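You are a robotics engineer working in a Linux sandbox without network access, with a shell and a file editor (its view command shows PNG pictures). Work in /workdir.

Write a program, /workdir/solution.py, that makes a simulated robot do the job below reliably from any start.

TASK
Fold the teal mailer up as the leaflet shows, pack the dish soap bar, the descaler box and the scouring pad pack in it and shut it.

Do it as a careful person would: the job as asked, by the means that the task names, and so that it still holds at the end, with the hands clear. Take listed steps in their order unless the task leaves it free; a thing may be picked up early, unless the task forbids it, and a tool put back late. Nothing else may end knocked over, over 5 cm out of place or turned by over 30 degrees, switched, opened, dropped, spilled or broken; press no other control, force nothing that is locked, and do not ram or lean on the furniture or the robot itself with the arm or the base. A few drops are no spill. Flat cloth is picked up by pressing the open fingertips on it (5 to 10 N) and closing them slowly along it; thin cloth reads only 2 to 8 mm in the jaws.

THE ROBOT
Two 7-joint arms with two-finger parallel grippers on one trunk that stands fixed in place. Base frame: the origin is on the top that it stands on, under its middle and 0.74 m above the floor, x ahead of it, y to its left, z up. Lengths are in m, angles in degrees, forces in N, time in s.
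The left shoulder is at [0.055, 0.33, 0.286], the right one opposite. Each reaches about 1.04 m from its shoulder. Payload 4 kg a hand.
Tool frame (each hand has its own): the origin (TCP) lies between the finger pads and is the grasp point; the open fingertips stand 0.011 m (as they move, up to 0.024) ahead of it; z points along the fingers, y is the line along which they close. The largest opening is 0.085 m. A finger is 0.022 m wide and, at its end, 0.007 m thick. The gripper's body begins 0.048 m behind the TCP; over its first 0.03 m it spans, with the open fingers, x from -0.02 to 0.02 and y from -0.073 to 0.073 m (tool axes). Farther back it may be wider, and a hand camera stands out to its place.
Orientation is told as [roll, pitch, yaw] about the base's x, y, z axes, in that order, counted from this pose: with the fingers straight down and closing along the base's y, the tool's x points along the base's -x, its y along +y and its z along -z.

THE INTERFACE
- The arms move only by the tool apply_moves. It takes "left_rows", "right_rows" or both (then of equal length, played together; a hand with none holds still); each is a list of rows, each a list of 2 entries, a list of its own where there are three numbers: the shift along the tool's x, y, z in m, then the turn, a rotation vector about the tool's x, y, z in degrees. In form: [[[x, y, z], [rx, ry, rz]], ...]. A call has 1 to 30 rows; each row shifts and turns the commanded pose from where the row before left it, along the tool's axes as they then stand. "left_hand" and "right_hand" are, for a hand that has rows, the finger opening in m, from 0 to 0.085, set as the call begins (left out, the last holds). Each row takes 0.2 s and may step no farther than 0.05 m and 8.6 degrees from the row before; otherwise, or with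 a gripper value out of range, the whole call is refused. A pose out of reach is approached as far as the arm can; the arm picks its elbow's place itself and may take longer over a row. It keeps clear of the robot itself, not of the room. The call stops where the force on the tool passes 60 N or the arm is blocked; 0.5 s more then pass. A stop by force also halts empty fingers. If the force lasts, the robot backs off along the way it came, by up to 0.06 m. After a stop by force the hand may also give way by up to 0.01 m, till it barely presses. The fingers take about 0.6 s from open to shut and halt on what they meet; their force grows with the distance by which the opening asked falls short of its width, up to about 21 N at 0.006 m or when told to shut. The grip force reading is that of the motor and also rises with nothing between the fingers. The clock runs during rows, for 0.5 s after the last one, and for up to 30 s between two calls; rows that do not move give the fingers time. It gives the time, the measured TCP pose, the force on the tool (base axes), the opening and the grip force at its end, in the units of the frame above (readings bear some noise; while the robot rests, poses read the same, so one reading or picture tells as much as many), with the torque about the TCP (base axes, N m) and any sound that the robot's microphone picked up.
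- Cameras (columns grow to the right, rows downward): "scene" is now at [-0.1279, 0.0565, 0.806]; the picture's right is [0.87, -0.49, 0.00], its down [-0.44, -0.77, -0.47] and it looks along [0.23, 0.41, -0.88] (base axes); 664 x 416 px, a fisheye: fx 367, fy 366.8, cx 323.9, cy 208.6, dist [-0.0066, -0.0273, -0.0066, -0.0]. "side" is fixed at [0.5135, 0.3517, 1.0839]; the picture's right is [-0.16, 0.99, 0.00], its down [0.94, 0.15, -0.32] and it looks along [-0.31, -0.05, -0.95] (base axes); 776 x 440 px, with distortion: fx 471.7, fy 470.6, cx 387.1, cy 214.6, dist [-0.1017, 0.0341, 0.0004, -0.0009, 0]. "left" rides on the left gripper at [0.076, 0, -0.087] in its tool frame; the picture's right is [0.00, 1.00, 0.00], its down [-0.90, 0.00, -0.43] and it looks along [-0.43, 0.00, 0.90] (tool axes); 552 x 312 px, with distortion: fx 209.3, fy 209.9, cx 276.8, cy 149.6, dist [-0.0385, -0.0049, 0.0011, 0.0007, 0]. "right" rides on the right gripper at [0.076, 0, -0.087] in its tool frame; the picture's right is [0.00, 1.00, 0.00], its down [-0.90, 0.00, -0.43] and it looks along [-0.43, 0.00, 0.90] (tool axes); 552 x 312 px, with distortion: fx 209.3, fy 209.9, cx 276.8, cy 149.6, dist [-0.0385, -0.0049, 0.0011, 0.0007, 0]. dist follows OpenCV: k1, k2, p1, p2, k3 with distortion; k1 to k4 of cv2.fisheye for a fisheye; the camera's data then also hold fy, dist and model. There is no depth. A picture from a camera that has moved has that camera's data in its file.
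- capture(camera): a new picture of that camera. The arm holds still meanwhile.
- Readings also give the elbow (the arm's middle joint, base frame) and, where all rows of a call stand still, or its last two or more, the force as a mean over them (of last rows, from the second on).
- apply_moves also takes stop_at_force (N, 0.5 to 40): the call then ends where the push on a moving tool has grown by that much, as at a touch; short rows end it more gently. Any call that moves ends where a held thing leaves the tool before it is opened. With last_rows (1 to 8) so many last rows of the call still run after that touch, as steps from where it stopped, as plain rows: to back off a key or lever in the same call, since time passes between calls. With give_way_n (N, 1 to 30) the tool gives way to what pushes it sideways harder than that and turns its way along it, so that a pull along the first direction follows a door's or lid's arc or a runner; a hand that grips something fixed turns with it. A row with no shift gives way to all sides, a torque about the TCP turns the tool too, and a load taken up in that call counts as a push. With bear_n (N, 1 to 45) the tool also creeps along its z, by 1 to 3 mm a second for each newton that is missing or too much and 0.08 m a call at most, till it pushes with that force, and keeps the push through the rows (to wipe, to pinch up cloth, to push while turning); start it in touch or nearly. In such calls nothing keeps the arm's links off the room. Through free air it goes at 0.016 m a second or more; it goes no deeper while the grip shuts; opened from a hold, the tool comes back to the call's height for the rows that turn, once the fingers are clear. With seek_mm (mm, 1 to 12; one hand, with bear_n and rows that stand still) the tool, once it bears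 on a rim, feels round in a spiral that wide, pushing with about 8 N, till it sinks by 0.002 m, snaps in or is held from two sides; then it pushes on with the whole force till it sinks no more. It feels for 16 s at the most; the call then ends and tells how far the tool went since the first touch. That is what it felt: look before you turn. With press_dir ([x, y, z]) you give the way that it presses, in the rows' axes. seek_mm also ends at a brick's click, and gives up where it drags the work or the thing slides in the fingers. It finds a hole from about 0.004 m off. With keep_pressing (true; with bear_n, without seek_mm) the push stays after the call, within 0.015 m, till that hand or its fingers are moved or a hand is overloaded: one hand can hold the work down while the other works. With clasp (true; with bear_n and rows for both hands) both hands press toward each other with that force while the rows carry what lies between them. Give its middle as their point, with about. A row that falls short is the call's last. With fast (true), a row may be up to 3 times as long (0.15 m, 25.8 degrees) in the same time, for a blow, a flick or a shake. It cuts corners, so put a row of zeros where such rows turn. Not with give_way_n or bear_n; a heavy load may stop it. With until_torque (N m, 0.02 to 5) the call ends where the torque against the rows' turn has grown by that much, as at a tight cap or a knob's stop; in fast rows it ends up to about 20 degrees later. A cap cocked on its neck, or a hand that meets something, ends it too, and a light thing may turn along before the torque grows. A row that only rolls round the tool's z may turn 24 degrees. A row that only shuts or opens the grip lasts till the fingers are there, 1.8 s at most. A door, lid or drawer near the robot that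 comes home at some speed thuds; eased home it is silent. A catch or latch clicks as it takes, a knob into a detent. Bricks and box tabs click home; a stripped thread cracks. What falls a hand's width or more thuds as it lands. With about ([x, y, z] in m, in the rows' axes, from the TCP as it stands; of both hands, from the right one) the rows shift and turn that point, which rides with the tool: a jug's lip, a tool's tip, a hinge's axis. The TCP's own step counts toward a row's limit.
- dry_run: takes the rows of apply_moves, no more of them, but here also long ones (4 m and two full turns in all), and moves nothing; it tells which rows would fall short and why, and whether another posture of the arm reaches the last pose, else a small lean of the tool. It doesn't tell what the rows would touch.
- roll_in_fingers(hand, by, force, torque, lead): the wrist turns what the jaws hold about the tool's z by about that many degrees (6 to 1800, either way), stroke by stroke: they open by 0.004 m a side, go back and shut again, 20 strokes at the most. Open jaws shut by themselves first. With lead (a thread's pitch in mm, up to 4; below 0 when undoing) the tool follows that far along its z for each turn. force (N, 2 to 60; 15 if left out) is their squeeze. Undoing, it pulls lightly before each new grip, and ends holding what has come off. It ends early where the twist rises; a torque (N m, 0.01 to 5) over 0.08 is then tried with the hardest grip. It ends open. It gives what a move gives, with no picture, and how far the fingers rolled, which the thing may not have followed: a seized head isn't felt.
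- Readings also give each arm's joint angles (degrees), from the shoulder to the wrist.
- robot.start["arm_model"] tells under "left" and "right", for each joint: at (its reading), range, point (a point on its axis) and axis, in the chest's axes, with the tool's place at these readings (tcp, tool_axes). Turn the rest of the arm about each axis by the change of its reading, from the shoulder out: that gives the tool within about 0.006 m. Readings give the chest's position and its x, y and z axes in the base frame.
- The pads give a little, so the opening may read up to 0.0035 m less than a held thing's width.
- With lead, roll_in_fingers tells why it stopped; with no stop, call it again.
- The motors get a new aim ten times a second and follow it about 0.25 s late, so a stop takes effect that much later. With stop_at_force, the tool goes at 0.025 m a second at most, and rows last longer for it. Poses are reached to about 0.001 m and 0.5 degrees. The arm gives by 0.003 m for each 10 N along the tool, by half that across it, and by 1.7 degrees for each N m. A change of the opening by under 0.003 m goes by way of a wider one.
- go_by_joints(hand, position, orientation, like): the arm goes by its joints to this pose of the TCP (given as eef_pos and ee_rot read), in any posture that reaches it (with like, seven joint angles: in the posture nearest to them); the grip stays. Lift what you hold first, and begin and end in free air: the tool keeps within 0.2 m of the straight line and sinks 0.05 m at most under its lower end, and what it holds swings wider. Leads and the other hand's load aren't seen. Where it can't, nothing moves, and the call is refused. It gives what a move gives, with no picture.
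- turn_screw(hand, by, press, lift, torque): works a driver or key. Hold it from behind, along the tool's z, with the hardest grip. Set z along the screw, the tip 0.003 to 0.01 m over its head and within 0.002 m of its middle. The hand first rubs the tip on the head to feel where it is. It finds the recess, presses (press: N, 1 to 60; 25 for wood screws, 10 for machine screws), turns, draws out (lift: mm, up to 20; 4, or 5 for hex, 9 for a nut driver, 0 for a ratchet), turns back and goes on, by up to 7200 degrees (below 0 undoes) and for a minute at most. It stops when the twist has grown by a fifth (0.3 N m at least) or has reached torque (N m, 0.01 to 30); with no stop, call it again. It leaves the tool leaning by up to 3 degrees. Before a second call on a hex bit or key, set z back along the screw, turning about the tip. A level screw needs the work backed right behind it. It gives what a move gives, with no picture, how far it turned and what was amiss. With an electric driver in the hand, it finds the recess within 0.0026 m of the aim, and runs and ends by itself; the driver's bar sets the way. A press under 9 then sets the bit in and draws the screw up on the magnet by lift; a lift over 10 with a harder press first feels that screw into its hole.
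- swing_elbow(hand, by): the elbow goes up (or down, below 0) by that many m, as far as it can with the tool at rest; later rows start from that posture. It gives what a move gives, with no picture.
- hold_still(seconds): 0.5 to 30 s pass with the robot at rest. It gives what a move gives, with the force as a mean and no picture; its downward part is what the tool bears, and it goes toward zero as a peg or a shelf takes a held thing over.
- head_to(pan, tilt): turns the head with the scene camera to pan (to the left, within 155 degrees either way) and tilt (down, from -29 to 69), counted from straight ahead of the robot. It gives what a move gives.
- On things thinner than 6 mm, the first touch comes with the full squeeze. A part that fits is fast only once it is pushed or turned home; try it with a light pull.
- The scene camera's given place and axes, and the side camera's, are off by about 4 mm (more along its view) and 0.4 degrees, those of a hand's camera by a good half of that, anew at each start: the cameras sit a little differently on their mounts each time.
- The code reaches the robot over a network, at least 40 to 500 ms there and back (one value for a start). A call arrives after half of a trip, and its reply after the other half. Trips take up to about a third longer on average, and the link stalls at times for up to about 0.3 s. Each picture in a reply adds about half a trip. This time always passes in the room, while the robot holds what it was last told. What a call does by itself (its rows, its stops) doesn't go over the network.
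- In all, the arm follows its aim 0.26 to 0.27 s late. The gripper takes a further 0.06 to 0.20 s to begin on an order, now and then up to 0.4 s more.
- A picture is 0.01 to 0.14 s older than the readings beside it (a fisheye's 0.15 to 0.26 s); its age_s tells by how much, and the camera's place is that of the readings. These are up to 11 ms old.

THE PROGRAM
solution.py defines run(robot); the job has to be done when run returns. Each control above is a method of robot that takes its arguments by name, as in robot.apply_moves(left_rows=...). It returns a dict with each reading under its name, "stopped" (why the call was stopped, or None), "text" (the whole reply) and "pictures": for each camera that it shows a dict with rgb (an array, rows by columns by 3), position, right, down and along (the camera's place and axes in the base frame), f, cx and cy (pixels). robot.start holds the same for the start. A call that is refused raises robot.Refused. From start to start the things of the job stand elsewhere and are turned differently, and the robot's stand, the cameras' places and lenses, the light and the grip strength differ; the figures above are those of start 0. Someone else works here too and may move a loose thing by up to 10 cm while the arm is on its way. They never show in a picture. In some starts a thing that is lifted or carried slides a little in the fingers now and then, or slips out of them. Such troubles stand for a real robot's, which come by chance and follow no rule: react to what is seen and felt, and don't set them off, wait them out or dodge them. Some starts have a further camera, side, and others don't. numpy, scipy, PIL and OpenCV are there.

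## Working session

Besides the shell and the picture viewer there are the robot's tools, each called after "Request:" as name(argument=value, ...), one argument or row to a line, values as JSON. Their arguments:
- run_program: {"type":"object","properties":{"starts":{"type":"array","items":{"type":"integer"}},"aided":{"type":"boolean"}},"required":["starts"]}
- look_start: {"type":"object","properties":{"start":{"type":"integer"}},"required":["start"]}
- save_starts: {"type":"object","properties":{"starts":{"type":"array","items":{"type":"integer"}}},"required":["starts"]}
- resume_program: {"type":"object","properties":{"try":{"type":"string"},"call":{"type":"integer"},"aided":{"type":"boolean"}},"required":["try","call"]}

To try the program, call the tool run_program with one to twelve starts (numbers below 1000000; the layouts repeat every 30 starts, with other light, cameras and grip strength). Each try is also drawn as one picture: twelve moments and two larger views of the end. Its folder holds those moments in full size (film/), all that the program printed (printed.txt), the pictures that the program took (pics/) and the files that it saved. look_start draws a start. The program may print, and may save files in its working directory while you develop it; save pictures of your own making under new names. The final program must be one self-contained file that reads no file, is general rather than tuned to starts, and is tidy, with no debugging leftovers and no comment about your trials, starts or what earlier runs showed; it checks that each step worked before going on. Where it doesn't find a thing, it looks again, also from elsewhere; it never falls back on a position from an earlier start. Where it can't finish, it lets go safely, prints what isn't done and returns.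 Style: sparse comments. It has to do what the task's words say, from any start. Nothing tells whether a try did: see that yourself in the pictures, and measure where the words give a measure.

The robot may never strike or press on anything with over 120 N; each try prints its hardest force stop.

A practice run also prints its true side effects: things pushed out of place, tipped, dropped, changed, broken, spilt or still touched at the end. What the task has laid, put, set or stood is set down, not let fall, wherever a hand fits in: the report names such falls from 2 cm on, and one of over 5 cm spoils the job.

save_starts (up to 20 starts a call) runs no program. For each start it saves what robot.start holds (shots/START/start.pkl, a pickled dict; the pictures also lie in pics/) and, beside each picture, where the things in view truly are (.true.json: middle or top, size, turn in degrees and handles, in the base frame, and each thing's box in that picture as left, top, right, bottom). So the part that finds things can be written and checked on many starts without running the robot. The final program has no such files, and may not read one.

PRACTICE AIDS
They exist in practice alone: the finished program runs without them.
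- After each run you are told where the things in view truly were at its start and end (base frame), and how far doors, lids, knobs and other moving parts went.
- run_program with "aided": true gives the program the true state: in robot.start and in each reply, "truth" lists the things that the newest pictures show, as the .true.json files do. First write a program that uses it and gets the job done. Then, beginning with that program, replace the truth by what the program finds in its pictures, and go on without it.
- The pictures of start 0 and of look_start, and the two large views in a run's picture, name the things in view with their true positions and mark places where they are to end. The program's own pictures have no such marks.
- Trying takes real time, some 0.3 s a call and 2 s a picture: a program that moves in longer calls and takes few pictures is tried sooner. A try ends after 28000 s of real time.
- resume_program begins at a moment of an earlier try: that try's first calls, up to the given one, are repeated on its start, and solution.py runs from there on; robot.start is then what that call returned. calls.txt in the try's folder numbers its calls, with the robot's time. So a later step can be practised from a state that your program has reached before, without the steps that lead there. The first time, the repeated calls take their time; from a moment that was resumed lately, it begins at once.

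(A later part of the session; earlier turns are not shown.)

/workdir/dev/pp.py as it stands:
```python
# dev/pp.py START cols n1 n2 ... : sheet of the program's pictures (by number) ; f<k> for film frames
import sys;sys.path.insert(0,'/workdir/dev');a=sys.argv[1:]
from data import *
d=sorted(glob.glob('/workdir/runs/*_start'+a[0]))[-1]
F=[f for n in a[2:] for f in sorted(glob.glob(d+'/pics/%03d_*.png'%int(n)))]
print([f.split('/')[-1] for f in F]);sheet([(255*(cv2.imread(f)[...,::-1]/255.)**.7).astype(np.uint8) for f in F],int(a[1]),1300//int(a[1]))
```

View /workdir/runs/082_start167/film.png

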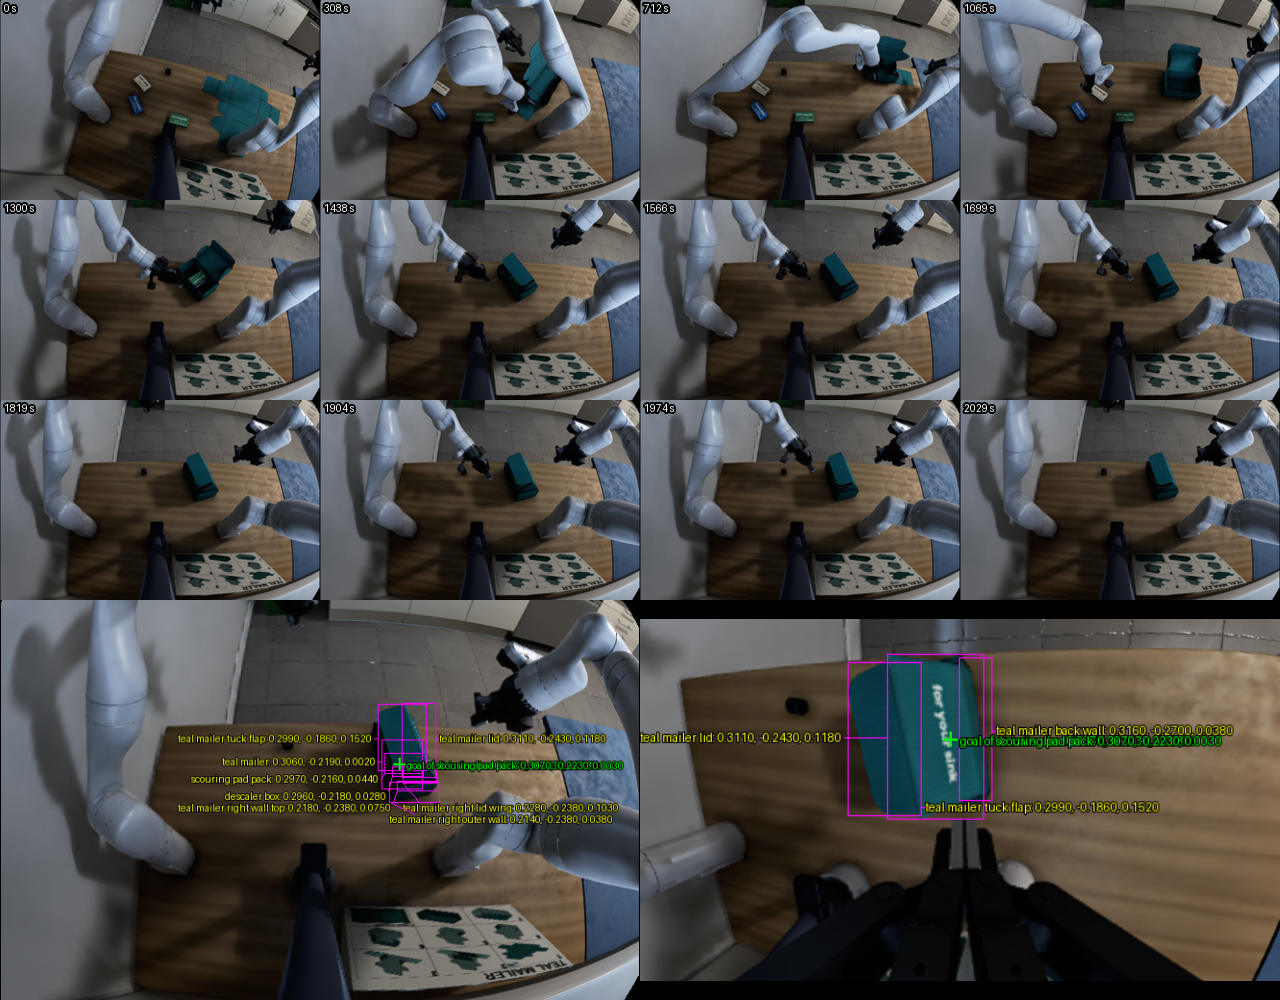

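```bash
cd /workdir; export OMP_NUM_THREADS=1 OPENBLAS_NUM_THREADS=1; python3 dev/pp.py 167 3 764 771 772 794 803 804 820 826 827 860 866 867
```

```text
['764_left.png', '771_left.png', '772_right.png', '794_left.png', '803_left.png', '804_right.png', '820_right.png', '826_left.png', '827_right.png', '860_right.png', '866_left.png', '867_right.png']
```

View /workdir/a.png

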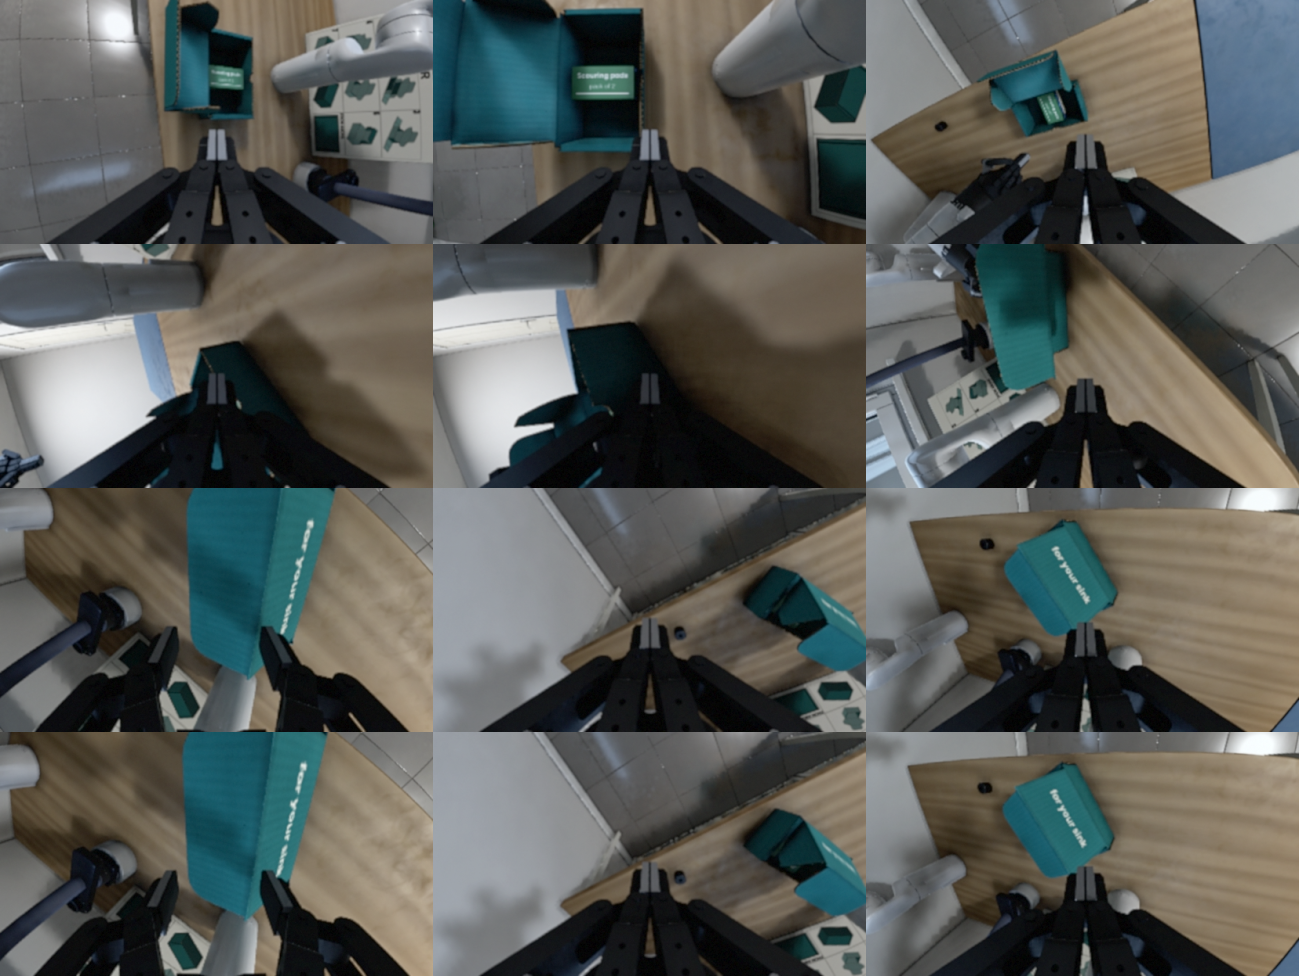

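```bash
cd /workdir; ls; ls dev; wc -l src/*.py solution.py; cmp solution.py solution082.py.bak && echo same; cat dev/t1.py | head -60
```

```text
__pycache__
a.png
b.png
dev
gd.pkl
held.pkl
held2.pkl
pics
runs
shots
so0.pkl
so1.pkl
soap.pkl
solution.py
solution082.py.bak
src
src082
src_v1
start0
v
aid.py
aid_truth.py
cam.py
cf
data.py
e0.py
e1.py
e10.py
e11.py
e12.py
e13.py
e14.py
e15.py
e16.py
e17.py
e18.py
e19.py
e2.py
e20.py
e21.py
e22.py
e23.py
e24.py
e25.py
e26.py
e27.py
e28.py
e29.py
e3.py
e30.py
e31.py
e32.py
e33.py
e34.py
e4.py
e5.py
e6.py
e7.py
e8.py
e9.py
e99.py
ed.py
es.py
fake.py
fb.py
feas.py
ff
film.py
fin
fk
fp.py
fsum.py
gap.py
hd.py
hh0.pkl
hh1.pkl
jt.py
kin.py
lay.py
lg
lib0.py
lib1.py
log
mk
mon.py
old_aid.py
old_core.py
pics.py
pp.py
ps.py
pv.py
pvs.py
rd.py
rk.py
rs.py
seq.py
seqsum.py
sh.py
so0.py
so1.py
so2.py
so3.py
so4.py
so5.py
so6.py
so7.py
so8.py
steps.py
summ.py
sv.py
t1.py
t2.py
t3.py
times.py
   509 src/a_core.py
   321 src/a_sight.py
   427 src/b_plan.py
   585 src/c_steps.py
  1832 solution.py
  3674 total
same
from data import *
import base64,os
P=sorted(glob.glob('/workdir/runs/080_start165/pics/*.png'))
P=[int(p.split('/')[-1][:-4].split('_')[0]) for p in P];P=sorted(p for p in P if p)
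C=[int(x.split()[0]) for x in open('/workdir/runs/080_start165/calls.txt') if 'capture' in x];print(len(P),len(C),[(p,c) for p,c in zip(P,C) if 385<p<440],P[:20])
W=Job.__new__(Job);W.table=Thing((.035,0,0),TABLE);W.things={};W.packed=[];W.holder=None;W.mailer=Mailer(ORIGIN)
W.view=lambda c:picview(165,P[1]);W.find_table();print(W.table.place)
V=[picview(165,n) for n in P[6:16]];print([v.camera for v in V])
W.see(views=V[:1]);M=W.mailer_masks(V);print([round(mismatch(W.mailer,[m]),2) for m in M]);mounts=fit_mounts(W.mailer,M);print(show_mount(mounts))
for n in SIZES:W.find(n,V)
print({k:t.place for k,t in W.things.items()})
m=Mailer([.288,-.3385,270.7]).bent({'front':90},0).bent({'back':88},5).bent({'lid':2.7,'tuck':-9}|side_folds(-1,90,82,97))
for s in(1,-1):m=m.bent({('front ear',s):88,('back ear',s):88})
d=dict(mailer=(m.place,m.folds,m.expected),mounts=mounts,table=W.table.place,things={k:t.place for k,t in W.things.items()},packed=[],holder='left',hold=None,worker='right',wanted=None,asked={'left':0,'right':0})
open('e99.py','w').write('''@guard
def run(J):
    import base64
    J.restore(pickle.loads(base64.b64decode(%r)));A=J.arms;s=1
    J.hold=min(HANDLES,key=lambda h:np.abs(J.mailer.frame@h-A.pose('left')).sum())
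    J.survey();print(J.mailer.folds['back'],J.mailer.folds['lid'])
    flat, bent, stood, rolled, locked = (side_folds(s, *angles) for angles in SIDE_STAGES)
    J.do("leaning the lid back", lambda: J.lean_lid_back(s), wings_stand_clear, {"back": 86, "lid": 2}, {"back": 89, "lid": 12})
    J.do("rolling a side", lambda: J.roll_side(s), lambda folds: is_rolled(s, folds), rolled, stood, bent, flat)
    J.do("locking a side", lambda: J.lock_side(s), lambda folds: J.latched(s), locked, rolled)
    J.do("creasing the tuck", J.open_lid, lambda folds: folds["lid"] < -35 and folds["tuck"] > 50,{"lid": -57, "tuck": 70}, {"lid": -20, "tuck": 30}, {"lid": 4, "tuck": -8})
    print("END")
'''%base64.b64encode(pickle.dumps(d)))
```

```bash
cd /workdir; grep -n "^def \|^class \|    def " src/c_steps.py
```

```text
5:def panel(name, folds):
9:def pushing(out, aside, tilt, turn, w, z, lean, high=0):
15:def wall_path(sv, lean, *style):
17:    def arc(fold):
29:def swung(u, camera, fold, r):
33:def back_path(u, camera):
41:def ear_path(s, sv, ear, wall, give, camera):
43:    def pose(fold, r=37, out=0):
54:def lid_paths(s, far):
60:def side_path(s, turn):
62:    def pull(w, z, lean):
73:def upright_paths(s):
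78:def ear_holds(s):
83:def lock_path(s):
89:def tuck_grip(folds, u, slant, camera):
93:def open_path(lid, tuck, *grip):
99:def wing_path(s, folds, camera):
100:    def pose(fold, r=46):
109:def shut_path(lid, tuck, camera, width=0.06):
111:    def on(name, v, lid, tuck=0):
114:    def finger(rear):
117:    def astride(lid, tuck):
130:def braces():
143:def wall_folds(name, angle, ear):
147:def side_folds(s, *angles):
151:def is_rolled(s, folds):
155:def wings_stand_clear(folds):
160:class Job(Bench):
161:    def push_wall(self, hand, push, withdraw, sv):
168:    def raise_front(self):
177:    def raise_back(self):
207:    def set_up_held(self, *stages, shapes=({},)):
211:    def fold_ears(self, s):
225:    def lean_lid_back(self, s):
232:    def roll_side(self, s):
252:    def hold_by_ear(self, hand, hold):
260:    def lock_side(self, s):
278:    def press_side(self, hand, lock):
297:    def awkwardness(self, s):
302:    def open_lid(self):
314:    def ways_to_take(self, hand, name, lean=90):
321:    def room_to_grasp(self, hand, poses, name):
328:    def find_again(self, hand, name, tolerance):
339:    def grasp(self, hand, name, path):
352:    def take(self, hand, name, path):
359:    def set_down(self, hand, name, pose):
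367:    def ways_to_rake(self, name):
391:    def rake(self, name):
408:    def move_aside(self, name):
430:    def pack(self, name):
459:    def fold_wing(self, s):
473:    def shut(self):
501:    def make_room(self):
512:    def attempt(self, act, wanted):
519:    def free_hands(self):
523:    def do(self, what, act, done, *outcomes):
542:    def latched(self, s):
547:    def blank_is_free(self, folds=None):
551:    def work(self):
581:def run(robot):
```

```bash
cd /workdir; sed -n 85,142p src/c_steps.py; sed -n 300,585p src/c_steps.py
```

```text
    return np.array([hand_at((s * w, -4, z), (s * lean, lean / 4 - 12), 270, (0, -s * 0.025, 0.021))
                     for w, z, lean in ((175, 56, 38), (140, 56, 38), (97, 56, 30), (97, 50, 10), (115, 36, 0), (115, 14, 0))])


def tuck_grip(folds, u, slant, camera):
    return panel("tuck", folds) @ frame((u / 1000, 0.247, 0), rot([0, 0, -slant])) @ hand_at(ORIGIN, (0, 90), camera)


def open_path(lid, tuck, *grip):
    """Takes the upright lid over backwards by its tuck, which creases that, and lets both come to rest."""
    return [np.array([tuck_grip({"back": 86, "lid": lid, "tuck": tuck}, *grip) for lid, tuck in angles])
            for angles in (np.linspace((lid, tuck), (-105, 132), 20), np.linspace((-105, 132), (-58, 72), 7))]


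def wing_path(s, folds, camera):
    def pose(fold, r=46):
        normal = vec(s * sin(fold), 0, -cos(fold))
        return poke(vec(s * (82 + r * cos(fold)), 185, r * sin(fold)) + 1.5 * normal, normal, (s * 50, 20), camera)

    sheet = panel("lid", folds)
    return (sheet @ np.array([pose(-20, 90), pose(-40, 62)] + [pose(a) for a in np.linspace(-20, 175, 16)]),
            sheet @ np.array([pose(130), pose(100), pose(75, 50), pose(65, 90)]))


def shut_path(lid, tuck, camera, width=0.06):
    """Open fingers ride on the lid's front corner and lead the tuck in; then the rear one presses the lid home."""
    def on(name, v, lid, tuck=0):
        return 1000 * apply(panel(name, {"back": 87, "lid": lid, "tuck": tuck}), [[0.03, v / 1000, -0.0015]])[0]

    def finger(rear):
        return (0, (1 if rear else -1) * -cos(camera) * (width / 2 + 0.001), 0.019)

    def astride(lid, tuck):
        front = on("tuck", 269, lid, tuck)
        rear = on("lid", 227 + 42 * cos(tuck) - np.sqrt((1000 * width) ** 2 - (42 * sin(tuck)) ** 2), lid)
        return hand_at(front, (0, min(40, -heading((rear - front)[1:]))), camera, finger(False))

    half = max(35, lid + 3)
    bending = [(lid + (half - lid) * t, tuck + (112 - tuck) * sin(90 * t)) for t in np.linspace(0, 1, 7)]
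    lead = [astride(*folds) for folds in [(lid - 15, tuck), *bending, *np.linspace((half, 112), (63, 110), 4)[1:]]]
    press = [hand_at(on("lid", v, lid), (0, lean), camera, finger(True))
             for v, lid, lean in ((170, 68, -8), (179, 68, 8), (179, 69, 33), (179, 80, 22), (179, 90, 11), (179, 96, 9))]
    return np.array([frame([0, 0.02 * (lid < 0), 0.03]) @ lead[0], *lead]), np.array(press)


def braces():
    """Ways to keep the mailer from sliding forward under the closing lid."""
    poses = np.array([poke((12, -54, 30), vec(0, -1, 0), (lean * cos(way), lean * sin(way)), way + turn)
                      for lean in (46, 58) for way in range(-150, -29, 20) for turn in (90, 180, 270)])
    return poses[clearance_to_points(apply(poses, HAND[:, :3]), Mailer(ORIGIN, {"front": 90}).cloud(), 2) > 0.003]


GRASPS = np.array([hand_at((-0.4 * lean, 0, 3 + 11 * abs(sin(lean))), (lean, 0), 0, (0, 0, 0.022))
                   for lean in (0, 7, -7, 14, -14, 24, -24, 35, -35, 45, -45)])
HOVER = frame([0, 0, -0.08])
SIDE_STAGES = (0, 0, 0), (0, 0, 45), (50, 10, 25), (50, 35, 60), (90, 82, 97)


        return min(rolling.cost, 500) + min(self.plan([[lock_path(s)]], ear_holds(-s)).cost, 500)

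    def open_lid(self):
        arms, folds = self.arms, self.mailer.folds
        paths = [open_path(folds["lid"], folds["tuck"], u, slant, camera)
                 for u, slant in ((-45, -20), (0, 0), (45, 20)) for camera in (0, 180)]
        hand, ((over, back),) = self.set_up_held(paths, shapes=[{"lid": -100, "tuck": 100}])
        self.pinch(hand, np.vstack([over, back]))
        self.trace(hand, over)
        arms.wait(hand, 10)
        self.trace(hand, back)
        arms.wait(hand, 3, 0.05)
        arms.back_off(hand, 0.062)

    def ways_to_take(self, hand, name, lean=90):
        """The poses in which a hand can take a thing, and the grasp that each is."""
        holds = np.repeat(GRASPS[-GRASPS[:, 2, 2] > cos(lean)], 2, 0)
        poses = lying(self.things[name].place + vec(0, 0, np.resize([0, 180], len(holds)))) @ holds
        fits = self.room_to_grasp(hand, poses, name) > 0
        return poses[fits], holds[fits]

    def room_to_grasp(self, hand, poses, name):
        points = self.obstacles(name)
        centres, room = self.arms.shape(hand, np.stack([poses @ HOVER, poses], -3))
        tips = apply(poses, [(0, 0.033, 0.01), (0, -0.033, 0.01)])
        return np.min([room.min(-1), clearance_to_points(centres, points, 4).min(-1), clearance_to_points(tips, points),
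                       clearance_to_points(tips, POSTS) - 0.04], 0)

    def find_again(self, hand, name, tolerance):
        """Tells how a thing, seen from near by, is displaced from where it was thought to be."""
        expected = self.things[name].place
        if not self.find(name, [self.view("scene"), self.view(hand)]):
            raise Trouble(f"the {name} has gone")
        moved = self.things[name].place - expected
        moved[2] = wrap(2 * moved[2]) / 2
        if norm(moved * [1, 1, 0.001]) > tolerance:
            raise Trouble(f"the {name} is not where it was")
        return lying(expected + moved) @ np.linalg.inv(lying(expected))

    def grasp(self, hand, name, path):
        arms = self.arms
        self.come(hand, np.array([path[0] @ HOVER, *path]), 0.066)
        arms.approach(hand, path[0] @ HOVER, 0.066)
        pose = self.find_again(hand, name, 0.02) @ path[0]
        arms.follow(hand, [pose @ frame([0, 0, -0.03])], 0.02)
        arms.follow(hand, [pose], 0.005, stop_at_force=5)
        if arms.aim[hand][2, 3] > pose[2, 3] + 0.005:
            raise Trouble(f"the fingers met something above the {name}")
        arms.wait(hand, 4, 0)
        if abs(arms.opening(hand) - GOODS[name][1]) > 0.008:
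            raise Trouble(f"the fingers did not get hold of the {name}")

    def take(self, hand, name, path):
        """Picks a thing up and carries it along a path."""
        self.grasp(hand, name, path)
        del self.things[name]
        self.arms.shift(hand, 0.012 * UP)
        self.arms.follow(hand, path[1:-1], 0.022, 8)

    def set_down(self, hand, name, pose):
        arms = self.arms
        arms.follow(hand, [frame(-0.004 * UP) @ pose], 0.002, stop_at_force=3)
        if not arms.holds(hand):
            raise Trouble(f"the {name} slipped out of the fingers")
        arms.wait(hand, 3, arms.opening(hand) + 0.013)
        arms.back_off(hand, 0.1)

    def ways_to_rake(self, name):
        """Yields cost, hand, path and whether it pulls by an end or pushes with a fingertip."""
        thing, points = self.things[name], self.obstacles(name)
        taken = cKDTree(np.vstack([self.mailer.cloud(above=-1), self.clutter(name)]))
        both_ways = lying(thing.place + [0 * UP, 180 * UP])[:, None]
        pulls = np.concatenate([both_ways @ frame([end, 0, 0]) @ GRASPS for end in (0.034, -0.034)]).reshape(-1, 4, 4)
        for side, length in np.ndindex(4, 5):
            out = vec(cos(90 * side), sin(90 * side), 0)
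            way = thing.frame[:3, :3] @ out * -(0.06 + 0.04 * length)
            swept = thing.cloud() + np.linspace(0 * way, way, 6)[:, None]
            gaps = np.array([taken.query(swept)[0] - 0.012, norm(swept[..., None, :] - POSTS).min(-1) - 0.055, self.on_table(swept)]).min(-1)
            free = np.maximum(gaps, np.minimum(gaps - gaps[:, :1] + 0.008, 0.002))[:, 1:].min()
            awkward = np.min([cramped(self.room_to_grasp(hand, frame(way) @ both_ways @ GRASPS, name)) + 300 * GRASPS[:, 2, 2] for hand in HANDS])
            awkward = min(awkward, 500 * norm((thing.place + way)[:2] - (0.3, 0.15)))
            pushes = thing.frame @ pointing([out * (500 * thing.size + 17) + 3 * UP], (15, 27, 38, 48), 20)[1 - side % 2::2]
            pushes[:, 2, 3] += np.abs(pushes[:, 2, :2]) @ [0.011, 0.005]
            pushes[:, :3, 3] += np.outer(0.022 * np.minimum(pushes[:, :3, 2] @ unit(way), 0), unit(way))
            for hand in HANDS:
                for starts, slack, space in ((pushes, 0.01, free), (pulls, 0, np.minimum(self.room_to_grasp(hand, pulls, name), free))):
                    paths = frame([0 * way, way + slack * unit(way)]) @ starts[:, None]
                    centres, room = self.arms.shape(hand, paths)
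                    cost = cramped(np.minimum(np.minimum(room, clearance_to_points(centres, points, 4 * (not slack))).min(-1), space)) + 20 * starts[:, 2, 2]
                    yield cost.min() + awkward + 3 * length, hand, paths[cost.argmin()], starts is pulls

    def rake(self, name):
        """Slides a thing that no hand can lift towards where one can."""
        arms = self.arms
        cost, hand, path, pull = min(self.ways_to_rake(name), key=lambda way: way[0])
        if cost == np.inf:
            raise NoRoom(f"no way to take the {name}")
        self.let_go()
        if pull:
            self.grasp(hand, name, path)
            arms.shift(hand, (path[1] - path[0])[:3, 3], 0.005, stop_at_force=8)
            self.set_down(hand, name, arms.aim[hand])
        else:
            self.come(hand, path)
            path = self.find_again(hand, name, 0.012) @ path
            arms.approach(hand, frame(0.025 * UP) @ path[0])
            arms.follow(hand, path, 0.005, stop_at_force=6)

    def move_aside(self, name):
        """Lays a thing where it is out of the mailer's way and easy to take."""
        self.let_go()
        thing = self.things[name]
        spots = vec(*np.meshgrid(np.arange(0, 0.7, 0.03), np.arange(-0.2, 0.7, 0.03), range(0, 360, 30))).reshape(-1, 3)
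        taken = np.vstack([self.mailer.cloud(above=-1), self.clutter(name)])
        spots = spots[(self.on_table(spots) > 0.07) & (cKDTree(taken[:, :2]).query(spots[:, :2])[0] > 0.08)]
        spots = spots[np.max([self.room_to_grasp(hand, lying(spots + turn * UP) @ GRASPS[0], name) for hand in HANDS for turn in (0, 180)], 0) > 0.02]
        shunned = self.things.get(self.wanted, self.mailer).place
        merit = -norm(spots[:, :2] - (0.3, 0)) if name == self.wanted else np.minimum(norm((spots - shunned)[:, :2]), 0.35 if self.wanted else 0.6)
        spots = spots[np.argsort(0.2 * norm((spots - thing.place)[:, :2]) - merit)]
        for hand in HANDS:
            for start, hold in zip(*self.ways_to_take(hand, name)):
                fits = spots[self.room_to_grasp(hand, lying(spots) @ hold, name) > 0.015][:60:5]
                i, path = self.haul_path(hand, [start] * len(fits), lying(fits) @ hold, name)
                if path is not None:
                    self.take(hand, name, path)
                    self.set_down(hand, name, path[-1])
                    self.things[name] = Thing(fits[i], thing.size)
                    return self.cleared.add(name)
        self.rake(name)

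    def pack(self, name):
        arms, thing, self.wanted = self.arms, self.things[name], name
        spot = frame(self.stack().size * UP, rot([0, 0, -90]))
        ways = {hand: self.ways_to_take(hand, name, 25) for hand in HANDS}
        for hand in sorted(HANDS, key=lambda h: ways[h][0][:, 2, 2].min(initial=0)):
            starts, holds = ways[hand]
            if len(holds):
                self.set_up([[frame([0.1 * UP, 0 * UP]) @ end for end in spot @ holds]], hands=[hand])
                i, path = self.haul_path(hand, starts, self.mailer.frame @ spot @ holds, name)
                if path is not None:
                    break
        else:
            return self.move_aside(name)
        self.let_go()
        self.take(hand, name, path)
        hold, good = self.see_held(hand, name, holds[i])
        self.see(carried=[good])
        end = spot @ hold
        for v in (0, -0.003, 0.003, -0.006, 0.006):
            self.trace(hand, [frame([0, v, 0.085 - spot[2, 3]]) @ end] * 2)
            self.trace(hand, [frame([0, v, 0.004]) @ end], 0.004, stop_at_force=3)
            if arms.aim[hand][2, 3] < end[2, 3] + 0.015:
                break
        else:
            arms.follow(hand, path[-2:0:-1], 0.03, 8)
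            raise Trouble(f"the {name} does not go into the mailer")
        arms.shift(hand, self.mailer.axes @ [0, 0.005, 0.001], 0.002)
        self.set_down(hand, name, self.mailer.frame @ frame([0, v + 0.005, 0]) @ end)

    def fold_wing(self, s):
        folds = self.mailer.folds
        paths = [wing_path(s, folds, camera) for camera in (0, 180)]
        holds = np.array([tuck_grip(folds, -s * 35, -s * slant, camera) for slant in (0, 15, 28) for camera in (0, 180)])
        hand, (pick,), hold = self.set_up([[np.vstack(path) for path in paths]], holds)
        push, withdraw = paths[pick]
        self.let_go()
        self.pinch(other(hand), [hold])
        self.holder, self.hold = other(hand), hold
        self.reach(hand, push)
        self.trace(hand, push, 0.012, 8)
        self.arms.wait(hand, 10)
        self.trace(hand, withdraw, 0.02)

    def shut(self):
        arms, lid, tuck = self.arms, self.mailer.folds["lid"], self.mailer.folds["tuck"]
        paths = [shut_path(lid, tuck, camera) for camera in (0, 180)]
        if lid > 55 and tuck > 85:
            paths = [(press[2] @ frame([[0, 0, -0.02], ORIGIN]), press[2:]) for _, press in paths]
        stages = [[np.vstack(path) for path in paths]]
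        stay = (lambda places: (self.mailer.distance(places) < 0.001) & (self.footing(places, 45, [-5]) > 0)) if lid > 0 else None
        try:
            hand, (pick,), hold = self.set_up(stages, braces(), suits=stay)
            self.let_go()
            self.brace(other(hand), hold)
        except NoRoom:
            hand, (pick,), _ = self.set_up(stages, suits=stay)
            self.let_go()
        lead, press = paths[pick]
        self.reach(hand, np.vstack([lead, press]), 0.06)
        self.trace(hand, lead, 0.008, 3)
        arms.wait(hand, 8)
        self.note("led", hand)
        self.trace(hand, press[:-3], 0.004, 4)
        self.note("turned", hand)
        self.trace(hand, press[-3:], 0.003, stop_at_force=10)
        arms.wait(hand, 15, bear_n=14)
        self.note("pressed %.4f" % (arms.pose(hand)[2, 3] - TIP), hand)
        arms.ease(hand)
        arms.shift(hand, 0.08 * UP, 0.008)
        self.let_go()

    def make_room(self):
        """Takes what lies nearest away from the good that is to be packed, or else from the mailer."""
        wanted = self.things.get(self.wanted)
        if wanted and norm((wanted.place - self.mailer.place)[:2]) < 0.45:
            return self.set_up([[HANDLES[1:2]]], suits=lambda places: norm((places - wanted.place)[..., :2]) > 0.48)
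        names = self.things.keys() & GOODS.keys() - self.cleared - {self.wanted}
        if not names:
            raise Trouble("there is no room for it")
        cloud = cKDTree(wanted.cloud() if wanted else self.mailer.cloud(above=-1))
        self.move_aside(min(names, key=lambda name: cloud.query(self.things[name].cloud())[0].min()))

    def attempt(self, act, wanted):
        try:
            act()
            self.mailer = self.mailer.bent(wanted)
        except NoRoom:
            self.make_room()

    def free_hands(self):
        self.manages(self.release, self.worker)
        self.manages(self.let_go)

    def do(self, what, act, done, *outcomes):
        """Acts and looks, till the step is done. The outcomes are the folds that may result, the wanted one first."""
        self.doing, self.failed, self.arms.barred, self.arms.clicks = what, [], [], 0
        wanted = outcomes[0] if outcomes else {}
        for attempt in range(11):
            went_well = self.manages(self.attempt, act, wanted)
            near = self.arms.pose(self.worker)[:3, 3] * [1, 1, 0]
            if not went_well:
                self.free_hands()
            if attempt in (4, 8):
                self.things.pop(self.wanted, None)
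            self.stand_back(self.worker, outcomes)
            self.survey(outcomes, first=[near])
            if done(self.mailer.folds):
                self.mailer = self.mailer.bent(wanted)
                return
            self.failed.append(self.mailer)
        raise Trouble("it failed again and again")

    def latched(self, s):
        """A side is locked if it clicked, or else if it has stayed square after two presses."""
        square = sum(mailer.folds["side", s] > 78 for mailer in [*self.failed[-1:], self.mailer])
        return square + self.arms.clicks >= 2

    def blank_is_free(self, folds=None):
        blank = cKDTree(self.mailer.cloud(above=-1))
        return all(blank.query(self.things[name].cloud())[0].min() > 0.006 for name in GOODS)

    def work(self):
        self.take_stock()
        if not self.blank_is_free():
            self.do("clearing the blank", self.make_room, self.blank_is_free)
        self.do("raising the front wall", self.raise_front, lambda folds: folds["front"] > 72,
                *(wall_folds("front", front, -front / 7) for front in (84, 45, 0)))
        self.do("raising the back wall", self.raise_back, lambda folds: folds["back"] > 68,
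                *(wall_folds("back", back, -back / 14) | {"lid": back / 30, "tuck": -back / 9} for back in (80, 45, 0)))
        self.mailer = self.mailer.bent({"back": 80}, 5)
        for s in sorted((1, -1), key=self.awkwardness):
            ears = ("back ear", s), ("front ear", s)
            flat, bent, stood, rolled, locked = (side_folds(s, *angles) for angles in SIDE_STAGES)
            self.do("folding the ears in", lambda: self.fold_ears(s), lambda folds: min(map(folds.get, ears)) > 60,
                    *(dict(zip(ears, angles)) for angles in ((88, 88), (88, -12), (-6, 88), (-6, -12))))
            if not wings_stand_clear(self.mailer.folds):
                self.do("leaning the lid back", lambda: self.lean_lid_back(s), wings_stand_clear, {"back": 86, "lid": 2}, {"back": 89, "lid": 12})
            self.do("rolling a side", lambda: self.roll_side(s), lambda folds: is_rolled(s, folds), rolled, stood, bent, flat)
            self.do("locking a side", lambda: self.lock_side(s), lambda folds: self.latched(s), locked, rolled)
        self.do("creasing the tuck", self.open_lid, lambda folds: folds["lid"] < -35 and folds["tuck"] > 50,
                {"lid": -57, "tuck": 70}, {"lid": -20, "tuck": 30}, {"lid": 4, "tuck": -8})
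        self.mailer = self.mailer.bent({"back": 83.5}, 0)
        for s in (1, -1):
            self.do("folding a wing in", lambda: self.fold_wing(s), lambda folds: folds["wing", s] > 75,
                    {("wing", s): 94}, {("wing", s): 45}, {("wing", s): 0})
        for name in GOODS:
            self.do(f"packing the {name}", lambda: self.pack(name), lambda folds: name in self.packed)
        self.do("shutting the lid", self.shut, lambda folds: folds["lid"] > 85 and folds["tuck"] > 75,
                *({"back": 86 + lid / 20, "lid": lid, "tuck": tuck} for lid, tuck in ((92, 87), (62, 106), (46, 62), (22, 74), (-55, 71))))


def run(robot):
    job = Job(robot)
    if not job.manages(job.work):
        job.free_hands()
        print(f"Not done: {job.doing} and the steps after it.")
```

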